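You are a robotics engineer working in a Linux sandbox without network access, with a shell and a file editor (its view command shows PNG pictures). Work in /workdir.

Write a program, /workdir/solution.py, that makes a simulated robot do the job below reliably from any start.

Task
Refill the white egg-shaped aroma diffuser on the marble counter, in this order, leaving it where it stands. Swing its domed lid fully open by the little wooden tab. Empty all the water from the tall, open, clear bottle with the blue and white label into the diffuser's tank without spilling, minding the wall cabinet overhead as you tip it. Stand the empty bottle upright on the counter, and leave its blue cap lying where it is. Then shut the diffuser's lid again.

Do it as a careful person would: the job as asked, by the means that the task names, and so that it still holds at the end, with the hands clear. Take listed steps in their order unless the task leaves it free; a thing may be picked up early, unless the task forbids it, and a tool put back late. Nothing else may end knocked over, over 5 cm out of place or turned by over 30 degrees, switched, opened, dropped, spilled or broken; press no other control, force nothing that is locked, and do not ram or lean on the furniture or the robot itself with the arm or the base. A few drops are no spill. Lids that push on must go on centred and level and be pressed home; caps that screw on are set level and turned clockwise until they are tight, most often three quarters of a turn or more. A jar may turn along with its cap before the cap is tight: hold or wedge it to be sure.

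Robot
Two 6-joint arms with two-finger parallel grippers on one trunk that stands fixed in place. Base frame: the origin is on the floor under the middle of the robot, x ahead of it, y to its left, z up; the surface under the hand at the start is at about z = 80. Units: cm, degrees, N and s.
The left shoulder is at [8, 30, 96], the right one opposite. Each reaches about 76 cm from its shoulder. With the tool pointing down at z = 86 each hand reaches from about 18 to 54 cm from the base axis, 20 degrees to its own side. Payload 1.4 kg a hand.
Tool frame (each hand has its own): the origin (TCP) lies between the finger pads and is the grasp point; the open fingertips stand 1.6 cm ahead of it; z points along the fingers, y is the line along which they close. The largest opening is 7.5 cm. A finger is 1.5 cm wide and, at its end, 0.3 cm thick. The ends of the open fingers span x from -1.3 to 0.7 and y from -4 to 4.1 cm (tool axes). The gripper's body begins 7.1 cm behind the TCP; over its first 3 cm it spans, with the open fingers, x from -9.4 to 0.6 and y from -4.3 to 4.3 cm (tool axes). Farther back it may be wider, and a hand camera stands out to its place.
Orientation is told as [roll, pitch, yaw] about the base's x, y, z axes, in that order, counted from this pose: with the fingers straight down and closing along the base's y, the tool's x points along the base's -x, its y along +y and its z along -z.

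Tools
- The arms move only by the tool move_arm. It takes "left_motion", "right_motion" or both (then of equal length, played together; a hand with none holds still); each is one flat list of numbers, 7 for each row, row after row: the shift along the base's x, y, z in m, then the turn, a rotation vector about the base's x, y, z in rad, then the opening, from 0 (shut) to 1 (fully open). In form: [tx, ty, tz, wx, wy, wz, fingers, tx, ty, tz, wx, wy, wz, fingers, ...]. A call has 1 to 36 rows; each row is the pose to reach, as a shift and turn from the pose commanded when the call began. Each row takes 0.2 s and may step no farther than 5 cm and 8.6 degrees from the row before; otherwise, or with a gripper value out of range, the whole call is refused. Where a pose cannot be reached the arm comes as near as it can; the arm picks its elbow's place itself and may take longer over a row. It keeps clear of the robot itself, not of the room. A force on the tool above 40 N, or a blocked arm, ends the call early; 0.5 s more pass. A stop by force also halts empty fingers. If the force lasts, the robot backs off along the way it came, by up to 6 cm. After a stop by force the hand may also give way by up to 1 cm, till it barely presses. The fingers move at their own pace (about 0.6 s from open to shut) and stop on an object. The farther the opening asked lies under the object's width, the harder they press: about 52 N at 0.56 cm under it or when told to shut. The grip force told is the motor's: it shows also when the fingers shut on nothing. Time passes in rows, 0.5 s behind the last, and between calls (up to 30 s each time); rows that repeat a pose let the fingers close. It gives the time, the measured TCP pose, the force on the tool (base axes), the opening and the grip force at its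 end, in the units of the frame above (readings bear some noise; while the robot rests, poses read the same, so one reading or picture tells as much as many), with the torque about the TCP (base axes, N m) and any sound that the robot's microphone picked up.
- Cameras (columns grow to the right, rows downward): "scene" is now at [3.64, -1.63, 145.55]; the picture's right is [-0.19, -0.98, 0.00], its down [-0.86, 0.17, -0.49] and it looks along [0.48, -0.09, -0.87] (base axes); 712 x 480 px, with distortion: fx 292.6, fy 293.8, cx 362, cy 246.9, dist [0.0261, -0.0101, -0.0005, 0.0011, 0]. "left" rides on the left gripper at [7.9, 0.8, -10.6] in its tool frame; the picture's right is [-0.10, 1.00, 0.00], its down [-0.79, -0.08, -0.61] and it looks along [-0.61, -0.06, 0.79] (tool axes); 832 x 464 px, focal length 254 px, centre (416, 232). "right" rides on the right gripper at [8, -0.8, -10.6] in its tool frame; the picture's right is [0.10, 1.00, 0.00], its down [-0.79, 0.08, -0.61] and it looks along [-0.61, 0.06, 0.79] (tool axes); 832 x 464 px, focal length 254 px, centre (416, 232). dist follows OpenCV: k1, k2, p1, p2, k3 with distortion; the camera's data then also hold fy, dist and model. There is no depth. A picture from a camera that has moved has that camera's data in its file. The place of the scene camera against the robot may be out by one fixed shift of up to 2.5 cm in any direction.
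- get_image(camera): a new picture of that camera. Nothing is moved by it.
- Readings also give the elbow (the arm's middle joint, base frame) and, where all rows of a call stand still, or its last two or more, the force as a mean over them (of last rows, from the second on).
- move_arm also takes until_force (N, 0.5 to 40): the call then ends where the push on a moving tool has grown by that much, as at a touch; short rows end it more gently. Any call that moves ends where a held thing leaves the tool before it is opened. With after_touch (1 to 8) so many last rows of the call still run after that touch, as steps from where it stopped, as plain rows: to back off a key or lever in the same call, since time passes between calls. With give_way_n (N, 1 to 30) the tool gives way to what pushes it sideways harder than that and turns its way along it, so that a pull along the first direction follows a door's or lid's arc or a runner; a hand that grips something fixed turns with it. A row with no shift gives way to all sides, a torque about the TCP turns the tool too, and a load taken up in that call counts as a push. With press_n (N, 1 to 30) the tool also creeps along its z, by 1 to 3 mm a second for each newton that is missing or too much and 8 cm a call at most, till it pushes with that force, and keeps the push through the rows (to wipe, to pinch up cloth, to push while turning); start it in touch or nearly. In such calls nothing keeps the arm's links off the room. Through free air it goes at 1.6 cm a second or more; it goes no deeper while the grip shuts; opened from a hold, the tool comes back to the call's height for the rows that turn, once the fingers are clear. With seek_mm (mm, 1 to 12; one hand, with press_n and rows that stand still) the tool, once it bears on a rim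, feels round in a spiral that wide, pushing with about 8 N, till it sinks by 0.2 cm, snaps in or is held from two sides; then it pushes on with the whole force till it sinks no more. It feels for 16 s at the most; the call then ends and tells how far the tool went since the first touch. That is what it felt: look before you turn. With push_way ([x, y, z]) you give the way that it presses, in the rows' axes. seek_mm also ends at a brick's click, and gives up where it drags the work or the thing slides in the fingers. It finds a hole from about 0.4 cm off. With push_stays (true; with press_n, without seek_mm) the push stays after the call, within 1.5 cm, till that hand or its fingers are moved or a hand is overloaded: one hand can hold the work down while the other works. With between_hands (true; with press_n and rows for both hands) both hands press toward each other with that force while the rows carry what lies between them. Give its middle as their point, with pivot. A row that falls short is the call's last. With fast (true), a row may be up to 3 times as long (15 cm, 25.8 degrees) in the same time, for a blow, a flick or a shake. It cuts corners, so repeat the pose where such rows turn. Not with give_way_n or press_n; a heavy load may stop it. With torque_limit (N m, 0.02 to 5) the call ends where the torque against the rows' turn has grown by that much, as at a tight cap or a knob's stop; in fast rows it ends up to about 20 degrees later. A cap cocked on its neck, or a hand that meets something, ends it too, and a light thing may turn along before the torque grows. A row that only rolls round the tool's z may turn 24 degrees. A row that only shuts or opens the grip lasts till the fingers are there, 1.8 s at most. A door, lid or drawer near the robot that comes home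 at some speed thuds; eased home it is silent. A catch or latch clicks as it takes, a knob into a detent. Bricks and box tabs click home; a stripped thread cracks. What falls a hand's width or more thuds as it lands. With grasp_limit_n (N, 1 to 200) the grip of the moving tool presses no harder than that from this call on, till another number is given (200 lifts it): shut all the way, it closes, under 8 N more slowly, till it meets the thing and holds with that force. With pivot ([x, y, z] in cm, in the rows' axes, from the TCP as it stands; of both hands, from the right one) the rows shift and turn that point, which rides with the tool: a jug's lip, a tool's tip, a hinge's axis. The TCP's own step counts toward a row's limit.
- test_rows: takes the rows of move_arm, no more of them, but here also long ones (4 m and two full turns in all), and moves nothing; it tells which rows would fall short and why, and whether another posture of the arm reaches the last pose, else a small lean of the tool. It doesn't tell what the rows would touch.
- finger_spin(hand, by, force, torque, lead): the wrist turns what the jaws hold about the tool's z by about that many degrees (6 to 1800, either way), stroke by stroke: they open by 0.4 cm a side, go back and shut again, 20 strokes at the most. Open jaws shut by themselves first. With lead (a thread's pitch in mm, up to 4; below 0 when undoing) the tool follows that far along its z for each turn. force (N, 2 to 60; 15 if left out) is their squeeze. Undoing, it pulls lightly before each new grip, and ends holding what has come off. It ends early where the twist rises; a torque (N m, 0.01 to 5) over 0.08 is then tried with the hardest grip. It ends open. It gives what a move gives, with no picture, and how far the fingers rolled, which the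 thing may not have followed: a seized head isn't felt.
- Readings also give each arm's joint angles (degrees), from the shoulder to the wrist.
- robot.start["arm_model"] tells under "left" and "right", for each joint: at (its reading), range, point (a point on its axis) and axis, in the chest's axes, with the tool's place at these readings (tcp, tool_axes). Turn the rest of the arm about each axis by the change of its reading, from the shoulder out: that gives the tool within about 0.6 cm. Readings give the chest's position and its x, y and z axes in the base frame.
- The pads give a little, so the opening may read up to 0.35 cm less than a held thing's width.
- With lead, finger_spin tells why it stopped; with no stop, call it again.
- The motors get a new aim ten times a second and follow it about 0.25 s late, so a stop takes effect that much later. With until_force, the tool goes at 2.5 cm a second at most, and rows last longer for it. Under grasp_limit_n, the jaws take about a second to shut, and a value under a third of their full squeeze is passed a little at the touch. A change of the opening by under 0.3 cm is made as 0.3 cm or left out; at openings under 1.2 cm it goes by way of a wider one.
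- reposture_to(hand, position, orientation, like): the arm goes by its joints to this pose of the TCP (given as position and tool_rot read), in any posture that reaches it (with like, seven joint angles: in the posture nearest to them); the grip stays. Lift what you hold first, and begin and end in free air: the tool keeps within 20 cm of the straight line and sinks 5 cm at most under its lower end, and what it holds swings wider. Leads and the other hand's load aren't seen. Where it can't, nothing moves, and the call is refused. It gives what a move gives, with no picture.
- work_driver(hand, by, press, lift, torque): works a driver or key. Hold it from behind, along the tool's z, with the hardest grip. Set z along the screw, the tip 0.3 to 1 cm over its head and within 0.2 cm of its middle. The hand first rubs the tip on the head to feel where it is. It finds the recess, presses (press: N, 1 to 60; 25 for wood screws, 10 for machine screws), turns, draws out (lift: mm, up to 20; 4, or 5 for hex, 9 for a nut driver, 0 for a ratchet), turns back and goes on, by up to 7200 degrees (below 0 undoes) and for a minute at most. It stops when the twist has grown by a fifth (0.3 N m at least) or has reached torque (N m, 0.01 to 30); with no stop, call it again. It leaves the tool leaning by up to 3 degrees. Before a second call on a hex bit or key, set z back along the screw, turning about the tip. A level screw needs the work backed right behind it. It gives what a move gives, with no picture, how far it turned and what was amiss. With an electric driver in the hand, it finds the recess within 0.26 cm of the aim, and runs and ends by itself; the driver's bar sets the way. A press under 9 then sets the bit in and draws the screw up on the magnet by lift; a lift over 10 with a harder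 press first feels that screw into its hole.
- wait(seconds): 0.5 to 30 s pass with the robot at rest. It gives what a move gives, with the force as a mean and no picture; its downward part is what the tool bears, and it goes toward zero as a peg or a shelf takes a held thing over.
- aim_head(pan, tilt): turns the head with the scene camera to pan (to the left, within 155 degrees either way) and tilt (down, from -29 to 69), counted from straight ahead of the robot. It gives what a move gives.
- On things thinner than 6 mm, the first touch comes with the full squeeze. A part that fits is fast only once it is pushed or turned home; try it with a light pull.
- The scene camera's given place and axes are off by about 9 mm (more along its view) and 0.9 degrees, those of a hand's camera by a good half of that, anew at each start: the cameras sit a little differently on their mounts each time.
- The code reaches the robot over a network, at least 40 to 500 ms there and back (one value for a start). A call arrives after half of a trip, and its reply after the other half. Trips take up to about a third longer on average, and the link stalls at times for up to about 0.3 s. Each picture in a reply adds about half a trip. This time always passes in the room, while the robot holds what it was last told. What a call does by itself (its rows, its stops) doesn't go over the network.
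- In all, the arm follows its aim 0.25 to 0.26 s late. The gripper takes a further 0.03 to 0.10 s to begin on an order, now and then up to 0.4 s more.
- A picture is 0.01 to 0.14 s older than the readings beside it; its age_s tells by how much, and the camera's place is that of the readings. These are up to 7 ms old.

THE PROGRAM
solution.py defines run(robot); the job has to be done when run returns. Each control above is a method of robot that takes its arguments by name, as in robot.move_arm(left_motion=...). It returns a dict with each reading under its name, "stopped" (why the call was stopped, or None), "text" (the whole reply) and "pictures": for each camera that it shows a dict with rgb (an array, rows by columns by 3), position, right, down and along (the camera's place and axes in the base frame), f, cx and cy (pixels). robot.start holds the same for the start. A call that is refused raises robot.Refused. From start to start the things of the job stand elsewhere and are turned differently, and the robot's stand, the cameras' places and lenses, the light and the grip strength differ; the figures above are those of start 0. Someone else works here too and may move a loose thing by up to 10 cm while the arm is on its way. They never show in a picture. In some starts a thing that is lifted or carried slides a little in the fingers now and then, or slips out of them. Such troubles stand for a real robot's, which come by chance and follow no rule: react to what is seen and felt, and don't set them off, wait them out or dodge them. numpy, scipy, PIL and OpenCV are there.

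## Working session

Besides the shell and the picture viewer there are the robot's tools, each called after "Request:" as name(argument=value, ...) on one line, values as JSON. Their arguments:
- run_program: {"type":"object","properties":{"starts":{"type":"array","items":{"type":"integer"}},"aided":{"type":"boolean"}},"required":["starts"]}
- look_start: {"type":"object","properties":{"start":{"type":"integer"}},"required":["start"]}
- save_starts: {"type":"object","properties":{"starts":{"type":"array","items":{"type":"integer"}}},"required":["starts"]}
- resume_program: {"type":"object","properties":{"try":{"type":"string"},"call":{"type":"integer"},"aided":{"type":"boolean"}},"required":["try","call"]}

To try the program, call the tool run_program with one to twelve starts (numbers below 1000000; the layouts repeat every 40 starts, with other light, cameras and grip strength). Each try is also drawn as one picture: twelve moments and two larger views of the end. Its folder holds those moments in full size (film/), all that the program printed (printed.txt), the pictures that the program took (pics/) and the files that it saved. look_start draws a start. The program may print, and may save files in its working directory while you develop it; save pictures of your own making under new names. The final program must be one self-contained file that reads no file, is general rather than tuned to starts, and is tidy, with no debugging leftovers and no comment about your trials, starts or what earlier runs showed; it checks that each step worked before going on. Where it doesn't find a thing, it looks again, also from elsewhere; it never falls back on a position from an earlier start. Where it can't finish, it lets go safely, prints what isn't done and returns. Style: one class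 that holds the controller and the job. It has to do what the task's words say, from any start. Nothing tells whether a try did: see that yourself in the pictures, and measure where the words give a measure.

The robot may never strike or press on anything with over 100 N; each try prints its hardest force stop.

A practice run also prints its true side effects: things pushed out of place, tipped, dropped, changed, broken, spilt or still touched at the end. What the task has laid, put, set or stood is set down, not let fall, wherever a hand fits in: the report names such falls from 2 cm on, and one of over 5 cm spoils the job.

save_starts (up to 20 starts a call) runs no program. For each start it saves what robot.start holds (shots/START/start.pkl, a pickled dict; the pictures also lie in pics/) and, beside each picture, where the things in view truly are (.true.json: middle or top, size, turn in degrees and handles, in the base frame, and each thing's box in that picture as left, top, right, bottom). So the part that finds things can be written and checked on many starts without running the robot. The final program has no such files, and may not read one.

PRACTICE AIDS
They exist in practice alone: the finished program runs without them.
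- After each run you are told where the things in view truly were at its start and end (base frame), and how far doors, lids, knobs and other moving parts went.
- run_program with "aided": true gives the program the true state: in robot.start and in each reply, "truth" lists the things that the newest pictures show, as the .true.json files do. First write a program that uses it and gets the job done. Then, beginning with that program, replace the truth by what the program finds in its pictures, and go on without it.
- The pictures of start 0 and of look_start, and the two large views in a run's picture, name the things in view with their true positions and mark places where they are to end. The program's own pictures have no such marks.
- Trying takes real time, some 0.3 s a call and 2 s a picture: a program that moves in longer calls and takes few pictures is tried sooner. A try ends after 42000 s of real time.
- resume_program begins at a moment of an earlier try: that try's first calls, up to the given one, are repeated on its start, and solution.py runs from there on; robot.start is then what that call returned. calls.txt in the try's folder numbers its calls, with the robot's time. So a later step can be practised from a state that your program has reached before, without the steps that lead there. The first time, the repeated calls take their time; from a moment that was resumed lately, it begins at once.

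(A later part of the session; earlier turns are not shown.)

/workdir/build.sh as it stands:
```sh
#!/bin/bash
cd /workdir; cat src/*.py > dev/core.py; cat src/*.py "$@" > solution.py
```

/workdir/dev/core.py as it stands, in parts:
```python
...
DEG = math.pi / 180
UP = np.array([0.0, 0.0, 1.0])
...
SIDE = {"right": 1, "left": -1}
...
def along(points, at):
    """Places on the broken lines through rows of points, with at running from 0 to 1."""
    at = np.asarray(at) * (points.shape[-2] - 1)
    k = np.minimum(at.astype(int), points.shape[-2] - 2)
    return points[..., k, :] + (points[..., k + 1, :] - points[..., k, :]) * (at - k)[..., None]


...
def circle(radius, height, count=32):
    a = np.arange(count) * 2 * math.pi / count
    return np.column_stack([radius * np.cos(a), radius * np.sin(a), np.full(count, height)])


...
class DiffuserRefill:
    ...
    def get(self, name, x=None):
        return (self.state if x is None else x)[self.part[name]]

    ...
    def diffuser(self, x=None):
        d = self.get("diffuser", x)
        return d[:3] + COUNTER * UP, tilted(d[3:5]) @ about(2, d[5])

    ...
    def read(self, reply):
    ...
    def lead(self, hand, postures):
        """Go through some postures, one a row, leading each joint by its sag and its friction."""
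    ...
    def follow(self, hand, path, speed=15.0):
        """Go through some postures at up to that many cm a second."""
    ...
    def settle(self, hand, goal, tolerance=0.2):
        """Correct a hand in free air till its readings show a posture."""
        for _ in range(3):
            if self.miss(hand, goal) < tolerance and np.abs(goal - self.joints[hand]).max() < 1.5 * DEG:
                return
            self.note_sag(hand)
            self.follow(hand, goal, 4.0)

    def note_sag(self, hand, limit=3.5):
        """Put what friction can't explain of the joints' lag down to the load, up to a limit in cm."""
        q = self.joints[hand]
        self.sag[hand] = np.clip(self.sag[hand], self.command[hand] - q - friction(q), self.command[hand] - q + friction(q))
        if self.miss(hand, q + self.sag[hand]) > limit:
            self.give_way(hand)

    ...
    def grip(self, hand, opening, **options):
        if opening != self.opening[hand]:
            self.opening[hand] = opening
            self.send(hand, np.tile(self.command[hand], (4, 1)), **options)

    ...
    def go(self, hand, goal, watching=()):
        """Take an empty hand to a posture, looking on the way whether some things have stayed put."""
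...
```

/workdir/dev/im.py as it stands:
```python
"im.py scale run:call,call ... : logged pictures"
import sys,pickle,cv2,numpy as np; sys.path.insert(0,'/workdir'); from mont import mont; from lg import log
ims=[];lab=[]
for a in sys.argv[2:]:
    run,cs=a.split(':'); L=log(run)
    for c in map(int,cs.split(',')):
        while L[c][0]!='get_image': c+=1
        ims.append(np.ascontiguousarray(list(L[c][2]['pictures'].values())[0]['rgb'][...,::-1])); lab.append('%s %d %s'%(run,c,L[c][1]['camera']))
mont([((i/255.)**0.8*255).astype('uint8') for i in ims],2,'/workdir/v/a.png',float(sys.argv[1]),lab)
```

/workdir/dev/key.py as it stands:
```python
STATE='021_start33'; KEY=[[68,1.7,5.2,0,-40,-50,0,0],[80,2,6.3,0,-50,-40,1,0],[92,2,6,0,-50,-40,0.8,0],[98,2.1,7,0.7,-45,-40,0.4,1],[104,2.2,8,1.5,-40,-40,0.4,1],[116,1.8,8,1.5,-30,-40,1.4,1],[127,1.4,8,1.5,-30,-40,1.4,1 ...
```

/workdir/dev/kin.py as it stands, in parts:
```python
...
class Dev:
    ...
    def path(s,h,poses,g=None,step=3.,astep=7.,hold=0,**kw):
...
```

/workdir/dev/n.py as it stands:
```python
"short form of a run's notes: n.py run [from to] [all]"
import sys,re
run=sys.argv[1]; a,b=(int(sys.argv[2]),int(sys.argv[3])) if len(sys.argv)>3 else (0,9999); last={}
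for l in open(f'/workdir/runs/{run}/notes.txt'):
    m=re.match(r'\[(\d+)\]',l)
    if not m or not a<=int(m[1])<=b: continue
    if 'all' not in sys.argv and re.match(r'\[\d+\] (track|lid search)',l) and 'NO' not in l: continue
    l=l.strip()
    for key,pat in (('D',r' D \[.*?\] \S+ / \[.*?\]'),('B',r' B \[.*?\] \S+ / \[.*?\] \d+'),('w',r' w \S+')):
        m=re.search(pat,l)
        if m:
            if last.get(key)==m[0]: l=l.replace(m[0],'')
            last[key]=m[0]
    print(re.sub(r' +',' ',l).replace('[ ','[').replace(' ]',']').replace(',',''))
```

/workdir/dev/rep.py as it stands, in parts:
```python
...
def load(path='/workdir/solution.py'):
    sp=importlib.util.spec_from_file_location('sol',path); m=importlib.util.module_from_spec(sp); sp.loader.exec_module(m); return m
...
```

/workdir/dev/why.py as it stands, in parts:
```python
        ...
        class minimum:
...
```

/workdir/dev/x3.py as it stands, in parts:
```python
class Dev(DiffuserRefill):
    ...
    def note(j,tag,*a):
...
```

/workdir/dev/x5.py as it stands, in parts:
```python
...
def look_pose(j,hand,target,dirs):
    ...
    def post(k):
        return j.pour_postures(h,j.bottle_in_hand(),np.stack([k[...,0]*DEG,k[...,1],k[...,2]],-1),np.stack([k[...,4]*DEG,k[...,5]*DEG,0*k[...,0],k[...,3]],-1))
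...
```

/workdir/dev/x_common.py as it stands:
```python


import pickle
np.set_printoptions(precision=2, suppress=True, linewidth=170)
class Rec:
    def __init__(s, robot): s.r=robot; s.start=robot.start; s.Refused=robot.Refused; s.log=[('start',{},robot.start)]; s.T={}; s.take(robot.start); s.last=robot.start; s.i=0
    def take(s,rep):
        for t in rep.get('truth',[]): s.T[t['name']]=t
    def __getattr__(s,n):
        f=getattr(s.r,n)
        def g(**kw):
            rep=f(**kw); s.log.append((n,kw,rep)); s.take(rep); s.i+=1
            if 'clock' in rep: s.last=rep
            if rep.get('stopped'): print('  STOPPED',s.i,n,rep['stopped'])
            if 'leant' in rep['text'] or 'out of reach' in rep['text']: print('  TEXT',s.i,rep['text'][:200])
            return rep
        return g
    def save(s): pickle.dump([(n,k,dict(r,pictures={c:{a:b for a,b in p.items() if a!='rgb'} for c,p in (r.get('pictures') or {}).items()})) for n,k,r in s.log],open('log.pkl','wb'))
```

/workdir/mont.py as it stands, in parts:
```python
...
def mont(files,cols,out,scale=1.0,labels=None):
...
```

View /workdir/v/a.png

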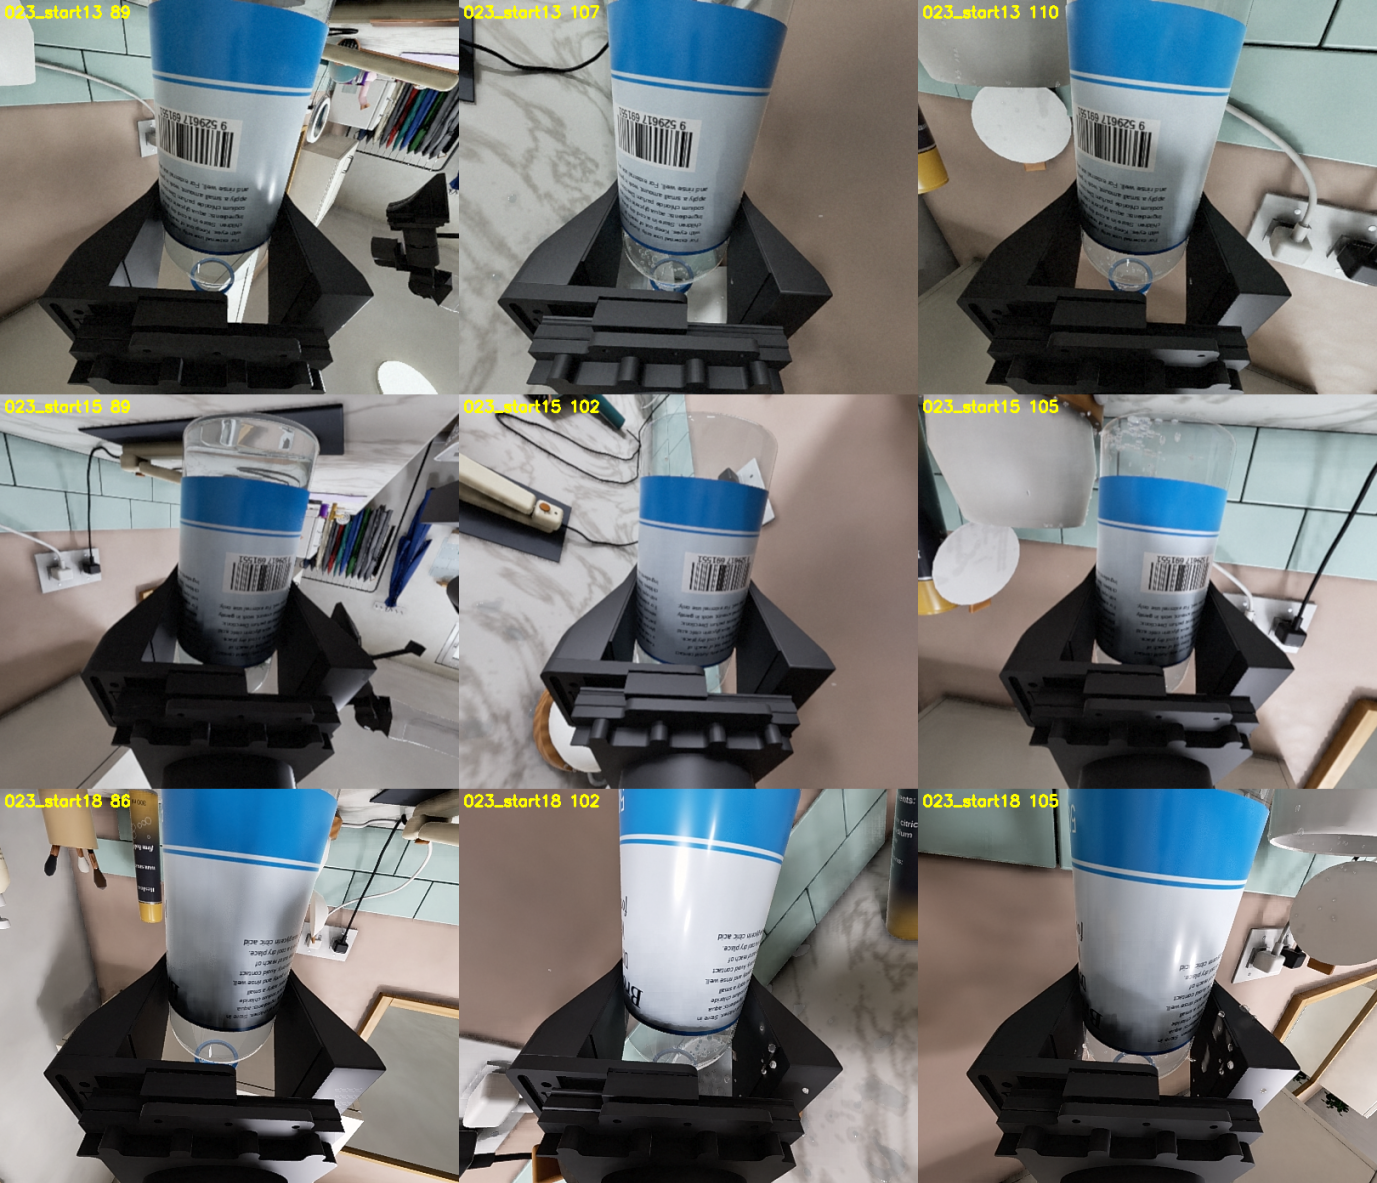

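```bash
cd /workdir && python3 dev/n.py 023_start18 111 153 | cut -c1-170; python3 - <<'E'
import pickle
L=pickle.load(open('runs/023_start18/log.pkl','rb'))
for i in range(121,150):
    n,k,r=L[i]
    if n=='move_arm': print(i,len(k.get('right_motion',[]))//7,r['right_position'],r['right_joint angles'],r['right_contact_force'],[l for l in r['text'].split('\n') if not l.startswith(('left_','right_','clock','chest','head'))])
E
python3 dev/im.py 0.6 023_start18:118,122,124,134,140,151
```

```text
[111] down r 0 lid 105.0 /103 D [71.8 -6.0 85.5] 0 / [72.3 -6.] B [36.2 -11.0 89.4] 1 / [36.7 -10.8 89.5] 1 w 6.23
[114] stood r 0 lid 105.0 /103 D [71.8 -6.0 85.5] 0 / [72.3 -6.1] B [36.4 -10.8 89.4] 0 / [36.8 -10.7 89.4] 0 w 7.49
[120] survey r 0 lid 105.0 /103 D [71.8 -6.0 85.5] 0 / [72.2 -6.] B [36.4 -10.8 89.4] 0 / [36.9 -10.8 89.4] 0 w 0.0 wall 80.5 -55.5
[120] plan right 1.0 [[8.0 16.0 -72.0] [8.0 16.0 -72.0]]
[123] track scene diffuser 5/5 tab 0/0 NO
[131] close in r 0 lid 105.0 /103 miss [-0.1 -0. 0.2]
[136] close in r 0 lid 104.5 /103 miss [0.1 -0.2 -0.4]
[141] close in r 0 lid 102.8 /103 D [71.8 -5.9 85.5] 0 / [72.3 -6.3] miss [-2.9 -1.3 -0.8]
[146] SETBACK the right arm was held back on its way
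[153] track scene bottle 8/108 tab 0/11 NO
[153] track right bottle 10/111 tab 0/0 NO
[153] track left bottle 2/115 tab 0/9 NO
[153] search right bottle 11/113 tab 0/0 NO
[153] search left bottle 8/114 tab 0/0 NO
[153] search scene bottle 5/111 tab 0/0 NO
[153] SETBACK the bottle is not to be seen
121 20 [58.58, -0.71, 101.32] [37.7, 40.7, 0.0, 60.2, 27.1, 112.0, -42.8] [2.0, 1.9, 2.2] ["right joints allow a turn about the tool's z of: [160.0, -70.0]"]
125 7 [66.64, 6.15, 101.24] [40.2, 65.9, 0.0, 32.3, 9.1, 119.4, -60.9] [-10.8, -10.1, -0.9] ["right joints allow a turn about the tool's z of: [180.0, -50.0]"]
127 7 [68.47, 4.56, 101.08] [37.9, 69.5, 0.0, 25.7, 11.9, 117.4, -61.8] [-7.6, -6.0, -0.3] ["right joints allow a turn about the tool's z of: [60.0, -50.0]"]
128 4 [68.51, 4.41, 101.58] [37.8, 69.0, 0.0, 25.6, 12.1, 117.3, -62.2] [8.1, 7.3, 0.4] ["right joints allow a turn about the tool's z of: [180.0, -50.0]"]
129 4 [68.38, 4.66, 100.97] [38.0, 68.9, 0.0, 27.2, 10.8, 117.6, -62.1] [-9.8, -8.0, -2.4] ["right joints allow a turn about the tool's z of: [180.0, -50.0]"]
130 4 [68.5, 4.47, 101.73] [37.8, 68.9, 0.0, 25.9, 11.5, 117.5, -62.1] [-3.4, -3.8, -1.6] ["right joints allow a turn about the tool's z of: [180.0, -50.0]"]
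132 6 [70.16, 3.15, 100.72] [35.8, 73.6, 0.0, 18.7, 13.9, 115.3, -63.0] [0.1, 0.9, 0.4] ["right joints allow a turn about the tool's z of: [10.0, -50.0]"]
133 4 [70.34, 2.53, 101.16] [35.3, 74.0, 0.0, 16.5, 16.0, 115.1, -62.8] [-2.5, -2.4, 0.9] ["right joints allow a turn about the tool's z of: [0.0, -50.0]"]
134 4 [70.31, 3.21, 100.68] [35.7, 73.7, 0.0, 19.2, 12.7, 115.1, -63.0] [4.0, 3.4, 0.2] ["right joints allow a turn about the tool's z of: [0.0, -50.0]"]
135 4 [70.19, 2.63, 100.99] [35.4, 73.9, 0.0, 17.0, 16.0, 115.2, -62.6] [-3.9, -3.1, 1.0] ["right joints allow a turn about the tool's z of: [0.0, -10.0]"]
137 4 [70.05, 2.9, 101.0] [35.7, 71.9, 0.0, 21.2, 13.4, 115.2, -62.9] [7.6, 6.0, -0.2] ["right joints allow a turn about the tool's z of: [0.0, -50.0]"]
138 4 [69.96, 2.59, 100.83] [35.5, 70.1, 0.0, 24.7, 12.4, 115.1, -62.5] [-6.2, -3.2, -0.7] ["right joints allow a turn about the tool's z of: [20.0, -50.0]"]
139 4 [69.41, 2.25, 100.89] [35.5, 64.8, 0.0, 35.2, 7.0, 115.2, -62.6] [10.2, 7.9, 1.6] ["right joints allow a turn about the tool's z of: [180.0, -50.0]"]
140 5 [67.36, 1.17, 100.51] [35.8, 54.8, 0.0, 55.8, -4.2, 115.3, -62.9] [10.0, 6.5, 0.2] ["right joints allow a turn about the tool's z of: [180.0, -50.0]"]
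142 8 [68.77, 1.32, 100.95] [35.2, 59.0, 0.0, 47.2, -0.7, 114.9, -62.7] [1.4, 1.4, 1.2] ["right joints allow a turn about the tool's z of: [180.0, -50.0]"]
143 6 [65.38, -1.17, 98.94] [35.1, 47.8, 0.0, 71.3, -11.7, 115.0, -62.6] [6.7, 5.4, -1.0] ["right joints allow a turn about the tool's z of: [180.0, -50.0]"]
144 12 [54.62, -8.68, 96.19] [35.2, 24.8, 0.0, 118.2, -36.5, 115.0, -62.6] [4.6, 4.0, -0.9] ["right joints allow a turn about the tool's z of: [180.0, -50.0]"]
145 28 [36.5, -21.54, 89.71] [34.9, 7.9, 0.0, 175.1, -77.2, 114.7, -62.8] [-0.1, 1.7, 0.3] ['right hand out of reach, approached as far as the arm can: row 22 (row 22: joint 3 at its end (1 is at the shoulder); short by 1.0 cm and 0.0 degrees)', "right joints allow a turn about the tool's z of: [80.0, -10.0]", 'the right wrist leant on something, up to 9 N', 'heard: thud, thud']
146 4 [36.5, -21.54, 89.71] [34.9, 7.9, 0.0, 175.1, -77.2, 114.7, -62.8] [0.2, 1.0, 0.8] ["right joints allow a turn about the tool's z of: [80.0, -10.0]"]
147 11 [41.79, -18.95, 91.31] [32.7, 9.4, 0.0, 161.4, -65.4, 112.7, -63.6] [-4.0, -2.5, 2.6] ["right joints allow a turn about the tool's z of: [180.0, -50.0]"]
148 24 [25.66, -26.42, 106.94] [10.5, -35.7, 0.0, 112.6, 66.3, 90.3, 0.5] [-0.5, 1.0, -2.5] ["right joints allow a turn about the tool's z of: [130.0, -130.0]"]
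149 0 [25.67, -26.42, 106.94] [10.5, -35.7, 0.0, 112.6, 66.3, 90.3, 0.5] [0.7, 1.2, -1.9] ["left joints allow a turn about the tool's z of: [130.0, -130.0]"]
```

View /workdir/v/a.png

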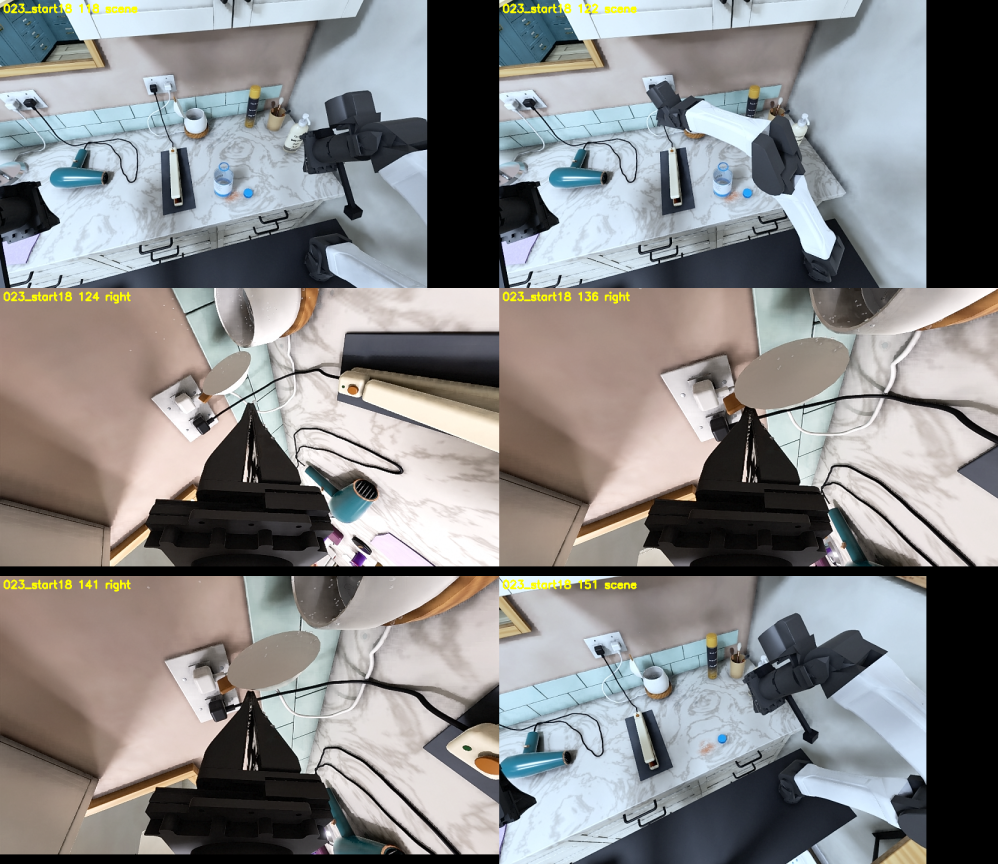

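```bash
cd /workdir
cat ex.sh dev/snap.py dev/x6.py; python3 dev/n.py 023_start15 88 106 all | cut -c1-120
```

```text
#!/bin/bash
cd /workdir; echo "STATE='$1'; KEY=$2" > dev/key.py; ./build.sh dev/x_common.py dev/x3.py dev/key.py dev/x5.py
"snap.py run call class: the job's state at a call of a run"
import sys; sys.path.insert(0,'/workdir/dev')
from rep import *
run,n,cls=sys.argv[1],int(sys.argv[2]),sys.argv[3]
m=load(f'/workdir/runs/{run}/solution.py'); rb=Fake(run,n); j=getattr(m,cls)(rb); j.log=[]
try: j.refill()
except End: pass
d={k:v for k,v in vars(j).items() if k not in('robot','log')}; pickle.dump(d,open(f'/workdir/dev/state_{run}.pkl','wb')); print(rb.i,j.log[-3:])

def run(robot):
    j=DiffuserRefill(robot); rng=np.random.default_rng(1); out=[]
    for h in HANDS: j.follow(h,j.shifted(h,j.joints[h],9*UP,[.5,1])); j.follow(h,REST)
    for k in range(900):
        h=HANDS[k%5==0]; lo=np.radians([-30,-50,30,-84,10,-114]); hi=np.radians([100,90,164,84,170,114])
        while True:
            g=rng.uniform(lo,hi); a=forward(h,g)
            if 82<a.tcp[2]<115 and a.tcp[0]>15 and a.axes[2,2]<.4 and (k%3==0 or a.knuckle[0]<24): break
        path=np.linspace(j.command[h],g,31)[1:]; start,aim=forward(h,j.command[h]),forward(h,path)
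        tv=turn_vector(aim.axes@start.axes.T); n=np.argmax(np.r_[np.linalg.norm(tv,axis=1),4]>2.9)
        rows=np.column_stack([(aim.tcp-start.tcp)/100,tv,np.ones(30)])[:n]
        try: t=robot.test_rows(**{h+'_motion':rows.ravel().tolist()})['text']
        except robot.Refused as e: t='REFUSED '+str(e)
        out.append((h,path[:n],t))
    pickle.dump(out,open('probe.pkl','wb'))
    for o in out[:4]: print(o[2][:600])
[89] track right bottle 46/51 tab 0/0
[89] lifted r 0 lid 105.0 /104 D [69.0 -20.2 85.5] 0 / [69.4 -20.4] B [35.0 -7.0 93.4] 0 / [35.4 -7.4 93.5] 1 w 6.48
[90] track right bottle 45/51 tab 0/0
[90] plan 2.0 [[-10.0 -50.0 1.0 0.0] [-10.0 -50.0 2.7 -0.1] [-10.0 -50.0 2.8 -0.2] [-10.0 -50.0 4.0 -0.8]]
[92] track right bottle 38/45 tab 16/20
[93] track right diffuser 115/130 tab 16/20
[95] track right bottle 40/51 tab 0/0
[96] track scene diffuser 20/20 tab 0/0
[96] pour r 44 lid 105.0 /105 B [64.3 -10.7 94.3] 44 / [64.2 -11.1 94.4] 44 miss [0.2 -0.2 -0.2]
[98] track right bottle 36/46 tab 0/0
[99] track scene diffuser 21/21 tab 0/0
[99] pour r 68 lid 105.0 /105 D [69.0 -20.2 85.5] 0 / [69.4 -20.3] B [64.3 -10.7 94.7] 67 / [64.1 -11.1 94.8] 67 miss [0
[101] pour r 127 lid 105.0 /105 B [65.6 -14.3 104.3] 129 / [65.3 -14.8 104.6] 130 w 6.44 miss [-0. -0. 0.7]
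[102] track right bottle 38/48 tab 0/0
[105] track right bottle 41/48 tab 16/21
```

```bash
cd /workdir && cat dev/x5.py; python3 dev/im.py 0.85 023_start15:126,175 023_start19:135,205
```

```text
# ---- experiment: resumed pour. KEY rows: tilt, short, height, aside, heading, side, seconds to get there, picture there
def look_pose(j,hand,target,dirs):
    "best posture for a camera looking at target"
    best=None
    for d,az,el,roll in dirs:
        v=np.array([math.cos(el)*math.cos(az),math.cos(el)*math.sin(az),-math.sin(el)])
        r=unit(np.cross(v,UP)); C=np.column_stack([r,np.cross(v,r),v])@about(2,roll); A=C@CAMERA_AXES[hand].T
        q=j.solve(hand,target-d*unit(v-0.3*C[:,1])-A@CAMERA_PLACE[hand],A); c=j.strain(hand,q[None],width=7.5)[0]+0.3*d+100*(q[4]>140*DEG)
        if best is None or c<best[0]: best=(c,q,(d,az/DEG,el/DEG,roll/DEG))
    j.say('look',best[0],best[2]); return best[1]
def run(robot):
    rb=Rec(robot); j=Dev(rb); j.log=[]; vars(j).update(pickle.load(open('/workdir/dev/state_%s.pkl'%STATE,'rb'))); j.read(robot.start); h=j.holder; o=OTHER[h]
    K=np.array(KEY,float)
    def post(k):
        return j.pour_postures(h,j.bottle_in_hand(),np.stack([k[...,0]*DEG,k[...,1],k[...,2]],-1),np.stack([k[...,4]*DEG,k[...,5]*DEG,0*k[...,0],k[...,3]],-1))
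    print('gaps',j.gaps(h,post(K),width=6.8,angle=LID_OPEN).round(1),'room',(joint_room(post(K))/DEG).round())
    j.follow(h,post(K[0]),3.0); j.settle(h,post(K[0]),.25)
    j.grip(o,7.5); j.go(o,look_pose(j,o,j.diffuser()[0]+12*UP,[(d,az*DEG*SIDE[h],el*DEG,r*DEG) for d in (19,22,25,28,32) for az in range(-100,-30,10) for el in (15,25,35,45) for r in range(-180,180,20)]))
    j.note_sag(h); rows=[]
    for a,b in zip(K[:-1],K[1:]):
        n=max(1,round(b[6]/.2)); rows+=list(post(np.linspace(a,b,n+1)[1:]))
        if b[7]: j.lead(h,np.array(rows)); rows=[]; rb.get_image(camera=o); j.note('pour',h,b[0],post(b))
    rb.wait(seconds=3); rb.get_image(camera=o); j.note('pour',h,200,post(b))
    j.follow(h,post(along(K,np.linspace(1,0,30))),9.0); rb.wait(seconds=2); rb.get_image(camera=h)
    rb.save(); open('notes.txt','w').write('\n'.join(j.log)+'\n')
```

View /workdir/v/a.png

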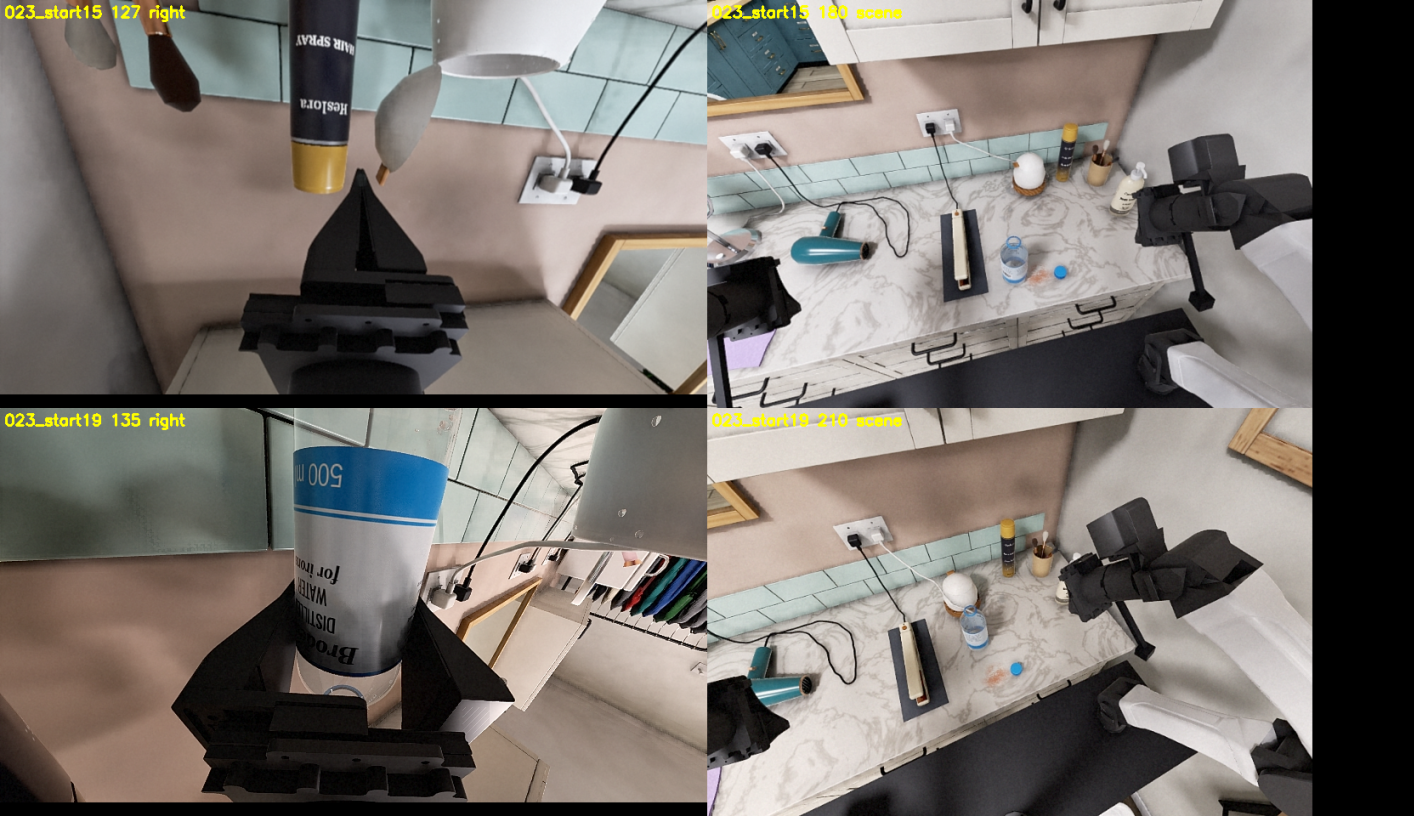

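```bash
cd /workdir && python3 dev/snap.py 023_start15 99 Dev | cut -c1-100 && python3 - <<'E'
s=open('dev/x5.py').read()
a=s.index("    j.grip(o,7.5)")
s=s[:a]+'''    j.grip(o,7.5); j.go(o,look_pose(j,o,j.diffuser()[0]+5*UP,[(d,az*DEG*SIDE[h],el*DEG,r*DEG) for d in (26,29,32,36,40) for az in range(-100,-30,10) for el in (30,40,50) for r in range(-180,180,20)]))
    rb.wait(seconds=1)
    for c in (o,o,'scene'): rb.get_image(camera=c)
    j.note_sag(h); rows=[]
    for a,b in zip(K[:-1],K[1:]):
        n=max(1,round(b[6]/.2)); rows+=list(post(np.linspace(a,b,n+1)[1:]))
        if b[7]: j.lead(h,np.array(rows)); rows=[]; rb.get_image(camera=o); j.note('pour',h,b[0],post(b))
    rb.wait(seconds=2.5); j.note('pour',h,200,post(b))
    j.follow(h,post(along(K,np.linspace(1,0,30))),9.0); j.settle(h,post(K[0]),.25)
    for c in (h,o,o,'scene'): rb.get_image(camera=c)
    rb.save(); open('notes.txt','w').write('\\n'.join(j.log)+'\\n')
'''
open('dev/x5.py','w').write(s)
E
./ex.sh 023_start15 "[[68,1.6,5.5,0,-10,-50,0,0],[73.5,1.6,5.3,0,-10,-50,.6,0],[92,1.75,4.7,0,-10,-50,1.4,0],[104,2.6,4.8,0,-10,-50,1,0],[116,1.6,5.2,-.4,-10,-50,1.4,0],[130,.5,6,-.8,-10,-50,1.8,1]]"
```

```text
101 ['[98] track right bottle 36/46 tab 0/0 ', '[99] track scene diffuser 21/21 tab 0/0 ', '[99] pou
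```

Request:
resume_program(try="023_start15", call=99, aided=true)

```text
start 15: the program ran to its end; ended at 200 s after 17 calls; force stops 0; side effects: water bottle tipped; spilled 3 ml or g; water bottle is still touched; something was spilt; picture: runs/024_start15/film.png
truly, at the start (base frame, cm): aroma diffuser lid middle [68.9, -20.2, 92.0], turned to -0.0 degrees (shut 0.0, open 105.0); distilled water bottle middle [35.0, -7.3, 89.4], turned 178.0 degrees; aroma diffuser middle [68.9, -20.3, 85.5], turned -172.0 degrees; distilled water bottle cap middle [33.0, -20.0, 80.8], turned 90.0 degrees; body lotion bottle middle [50.0, -46.5, 88.7], turned -100.0 degrees; hair dryer middle [58.5, 41.5, 83.4], turned -99.0 degrees; straightener arm middle [45.2, 6.5, 85.1], turned to 9.0 degrees (shut 0.0, open 9.0); pegs drawer middle [47.0, -31.5, 63.9], slid to 0.0 (shut 0.0, open 39.0); heat mat middle [47.0, 6.5, 80.2], turned -90.0 degrees; hair straightener middle [47.3, 6.5, 82.1], turned -90.0 degrees; face cloths drawer middle [47.0, 18.5, 63.9], slid to 0.0 (shut 0.0, open 39.0); make-up brush middle [66.0, -42.7, 88.4], turned 85.0 degrees; make-up brush middle [64.8, -46.7, 87.4], turned -169.0 degrees; hair dryer cord middle [68.2, 37.1, 82.2]; straightener key middle [58.0, 6.5, 84.1], slid to -0.0 (shut 0.0, open 0.3); hair spray can middle [70.0, -33.5, 89.8], turned -95.0 degrees
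truly, at the end (base frame, cm): aroma diffuser lid middle [69.8, -27.0, 95.6], turned to 105.0 degrees (shut 0.0, open 105.0); distilled water bottle middle [64.3, -10.9, 94.2], turned 91.0 degrees; aroma diffuser middle [69.0, -20.2, 85.5], turned -173.0 degrees; dressing counter top [34.0, 68.5, 80.0], turned -90.0 degrees; straightener key middle [58.0, 6.5, 84.1], slid to -0.0 (shut 0.0, open 0.3); aroma diffuser cord middle [75.2, -12.9, 89.1]; aroma diffuser key middle [68.2, -13.8, 82.0], slid to -0.0 (shut 0.0, open 0.3); hair straightener cord middle [72.2, 8.5, 86.8]; straightener arm middle [45.2, 6.5, 85.1], turned to 9.0 degrees (shut 0.0, open 9.0); hair straightener middle [47.3, 6.5, 82.1], turned -90.0 degrees; heat mat middle [47.0, 6.5, 80.2], turned -90.0 degrees; aroma diffuser plug middle [77.6, 3.5, 102.2], turned -90.0 degrees; hair straightener plug middle [77.6, 9.5, 102.2], turned -90.0 degrees; hair spray can middle [70.0, -33.5, 89.8], turned -95.0 degrees; hair spray can cap middle [70.0, -33.5, 100.0], turned -95.0 degrees; make-up brush middle [66.0, -42.7, 88.4], turned 85.0 degrees
truly, parts that move: aroma diffuser lid turns from 0 (shut) to 105 (open) degrees: -0 at the start, -0 to 105 on the way, 105 at the end; straightener arm turns from 0 (shut) to 9 (open) degrees: 9 at the start, 9 to 9 on the way, 9 at the end; pegs drawer slides from 0 (shut) to 390 (open) mm: 0 at the start, 0 to 0 on the way, 0 at the end; face cloths drawer slides from 0 (shut) to 390 (open) mm: 0 at the start, 0 to 0 on the way, 0 at the end; straightener key slides from 0 (shut) to 3 (open) mm: -0 at the start, -0 to -0 on the way, -0 at the end; aroma diffuser key slides from 0 (shut) to 3 (open) mm: -0 at the start, -0 to -0 on the way, -0 at the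 end
gaps [1.2 1.5 2.5 3.2 2.1 1.3] room [42. 40. 32. 29. 23. 14.]
```

```bash
cd /workdir; cat > dev/dc.py <<'E'
"dc.py runs: count specks that appeared between the before and after pictures of the watching hand"
import sys,cv2,numpy as np; sys.path.insert(0,'/workdir'); from mont import mont; from lg import log
ims=[];lab=[]
for run in sys.argv[1:]:
    L=log(run); P=[r['pictures']['left']['rgb'].astype(np.float32) for n,k,r in L if n=='get_image' and k['camera']=='left']
    a,b=(P[0]+P[1]).mean(2)/2,(P[-1]+P[-2]).mean(2)/2; d=np.log(b+20)-np.log(a+20); d=cv2.GaussianBlur(d,(0,0),.7); d=d-cv2.medianBlur(np.clip(d*300+128,0,255).astype('uint8'),11)/300+128/300
    m=(np.abs(d)>.045).astype('uint8'); edge=cv2.dilate((np.minimum(a,b)<70).astype('uint8'),np.ones((7,7)))
    n,l,st,c=cv2.connectedComponentsWithStats(cv2.dilate(m,np.ones((2,2)))); ok=[k for k in range(1,n) if max(st[k,2:4])<14 and not edge[int(c[k,1]),int(c[k,0])]]
    im=np.ascontiguousarray(P[-1][...,::-1].astype('uint8'))
    for k in ok: cv2.circle(im,(int(c[k,0]),int(c[k,1])),5,(0,0,255),1)
    print(run,len(ok),'specks, area',int(sum(st[k,4] for k in ok))); ims+=[im]; lab+=[run]
mont(ims,1 if len(ims)<2 else 2,'/workdir/v/a.png',1.3 if len(ims)<2 else .9,lab)
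E
python3 dev/dc.py 024_start15
```

```text
[ WARN:0@0.033] global loadsave.cpp:275 findDecoder imread_('/workdir/runs/024_start15/pics/000_scene.png'): can't open/read file: check file path/integrity
Traceback (most recent call last):
  File "/workdir/dev/dc.py", line 5, in <module>
    L=log(run); P=[r['pictures']['left']['rgb'].astype(np.float32) for n,k,r in L if n=='get_image' and k['camera']=='left']
  File "/workdir/dev/lg.py", line 7, in log
    if 'rgb' not in p: p['rgb']=np.ascontiguousarray(cv2.imread(f)[...,::-1])
                                                     ~~~~~~~~~~~~~^^^^^^^^^^
TypeError: 'NoneType' object is not subscriptable
```

View /workdir/v/a.png

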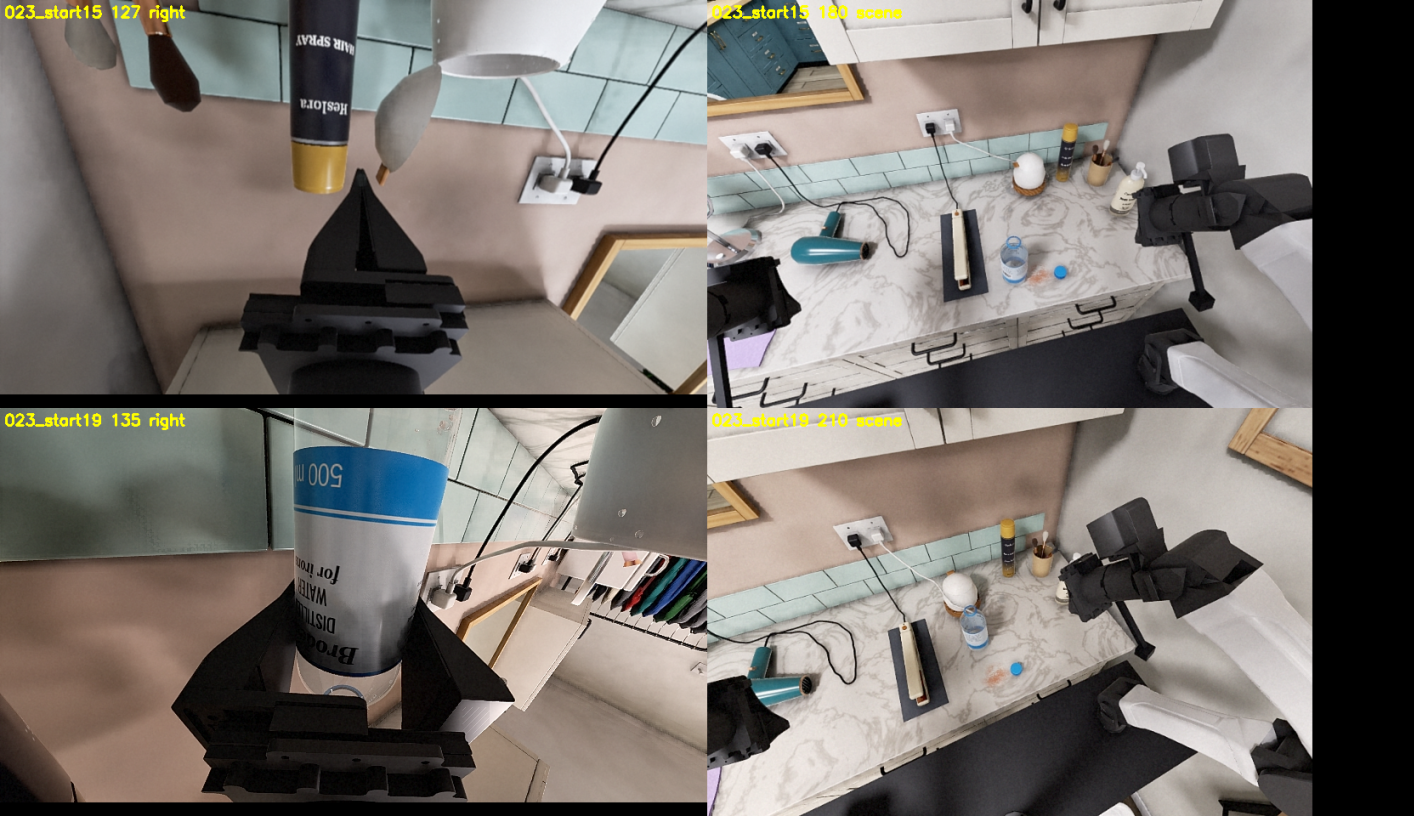

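```bash
cd /workdir && sed -i "s|L=log(run); P=.*|P=[cv2.imread(f)[...,::-1].astype(np.float32) for f in sorted(__import__('glob').glob(f'/workdir/runs/{run}/pics/*_left.png'))]|" dev/dc.py; ls runs/024_start15/pics/*.png | xargs -n1 basename | tr '\n' ' '; python3 dev/dc.py 024_start15
```

```text
121_scene.png 127_left.png 128_left.png 129_scene.png 131_left.png 137_right.png 138_left.png 139_left.png 140_scene.png 024_start15 99 specks, area 1192
```

View /workdir/v/a.png

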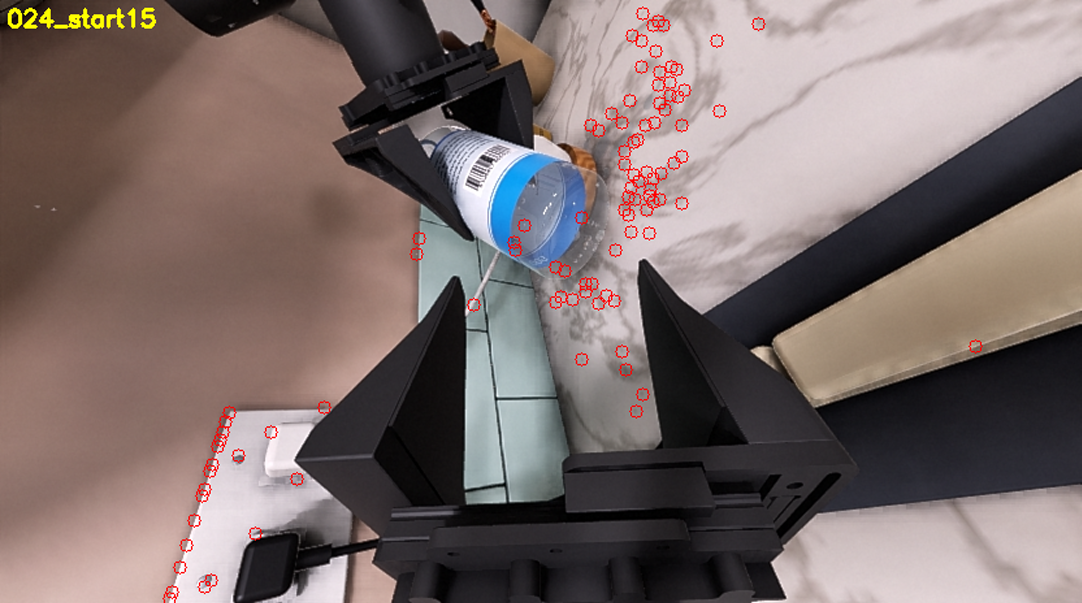

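```bash
cd /workdir && sed -i "s|and not edge\[int(c\[k,1\]),int(c\[k,0\])\]\]|and not edge[int(c[k,1]),int(c[k,0])] and not (c[k,0]<290 and c[k,1]>300)]|" dev/dc.py; ./ex.sh 023_start15 "[[68,1.6,5.5,0,-10,-50,0,0],[74,1.8,5.3,0,-10,-50,.4,0],[92,2.4,4.7,0,-10,-50,.6,0],[104,3.0,4.8,0,-10,-50,.4,0],[116,3.0,5.2,-.4,-10,-50,.4,0],[125,2,5.7,-.7,-10,-50,.4,0],[130,.5,6,-.8,-10,-50,.6,1]]"
```

```text
(no output)
```

Request:
resume_program(try="023_start15", call=99)

```text
start 15: the program ran to its end; ended at 199 s after 17 calls; force stops 0; side effects: water bottle tipped; water bottle is still touched; something was spilt; picture: runs/025_start15/film.png
truly, at the start (base frame, cm): aroma diffuser lid middle [68.9, -20.2, 92.0], turned to -0.0 degrees (shut 0.0, open 105.0); distilled water bottle middle [35.0, -7.3, 89.4], turned 178.0 degrees; aroma diffuser middle [68.9, -20.3, 85.5], turned -172.0 degrees; distilled water bottle cap middle [33.0, -20.0, 80.8], turned 90.0 degrees; body lotion bottle middle [50.0, -46.5, 88.7], turned -100.0 degrees; hair dryer middle [58.5, 41.5, 83.4], turned -99.0 degrees; straightener arm middle [45.2, 6.5, 85.1], turned to 9.0 degrees (shut 0.0, open 9.0); pegs drawer middle [47.0, -31.5, 63.9], slid to 0.0 (shut 0.0, open 39.0); heat mat middle [47.0, 6.5, 80.2], turned -90.0 degrees; hair straightener middle [47.3, 6.5, 82.1], turned -90.0 degrees; face cloths drawer middle [47.0, 18.5, 63.9], slid to 0.0 (shut 0.0, open 39.0); make-up brush middle [66.0, -42.7, 88.4], turned 85.0 degrees; make-up brush middle [64.8, -46.7, 87.4], turned -169.0 degrees; hair dryer cord middle [68.2, 37.1, 82.2]; straightener key middle [58.0, 6.5, 84.1], slid to -0.0 (shut 0.0, open 0.3); hair spray can middle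 [70.0, -33.5, 89.8], turned -95.0 degrees
truly, at the end (base frame, cm): aroma diffuser lid middle [69.8, -27.0, 95.6], turned to 105.0 degrees (shut 0.0, open 105.0); distilled water bottle middle [64.1, -10.9, 94.3], turned 88.0 degrees; aroma diffuser middle [69.0, -20.2, 85.5], turned -173.0 degrees; dressing counter top [34.0, 68.5, 80.0], turned -90.0 degrees; straightener key middle [58.0, 6.5, 84.1], slid to -0.0 (shut 0.0, open 0.3); aroma diffuser cord middle [75.2, -12.9, 89.1]; aroma diffuser key middle [68.2, -13.8, 82.0], slid to -0.0 (shut 0.0, open 0.3); hair straightener cord middle [72.2, 8.5, 86.8]; straightener arm middle [45.2, 6.5, 85.1], turned to 9.0 degrees (shut 0.0, open 9.0); hair straightener middle [47.3, 6.5, 82.1], turned -90.0 degrees; heat mat middle [47.0, 6.5, 80.2], turned -90.0 degrees; aroma diffuser plug middle [77.6, 3.5, 102.2], turned -90.0 degrees; hair straightener plug middle [77.6, 9.5, 102.2], turned -90.0 degrees; hair spray can middle [70.0, -33.5, 89.8], turned -95.0 degrees; hair spray can cap middle [70.0, -33.5, 100.0], turned -95.0 degrees; make-up brush middle [66.0, -42.7, 88.4], turned 85.0 degrees
truly, parts that move: aroma diffuser lid turns from 0 (shut) to 105 (open) degrees: -0 at the start, -0 to 105 on the way, 105 at the end; straightener arm turns from 0 (shut) to 9 (open) degrees: 9 at the start, 9 to 9 on the way, 9 at the end; pegs drawer slides from 0 (shut) to 390 (open) mm: 0 at the start, 0 to 0 on the way, 0 at the end; face cloths drawer slides from 0 (shut) to 390 (open) mm: 0 at the start, 0 to 0 on the way, 0 at the end; straightener key slides from 0 (shut) to 3 (open) mm: -0 at the start, -0 to -0 on the way, -0 at the end; aroma diffuser key slides from 0 (shut) to 3 (open) mm: -0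 at the start, -0 to -0 on the way, -0 at the end
gaps [1.2 1.7 2.5 3.2 1.7 1.2 1.3] room [42. 40. 33. 30. 25. 18. 14.]
```

```bash
cd /workdir; python3 dev/dc.py 024_start15 025_start15
```

```text
024_start15 78 specks, area 1049
025_start15 43 specks, area 584
```

```bash
cd /workdir; python3 dev/ro.py 023_start19 98,148,153,157 | grep -c yaw
```

```text
4
```

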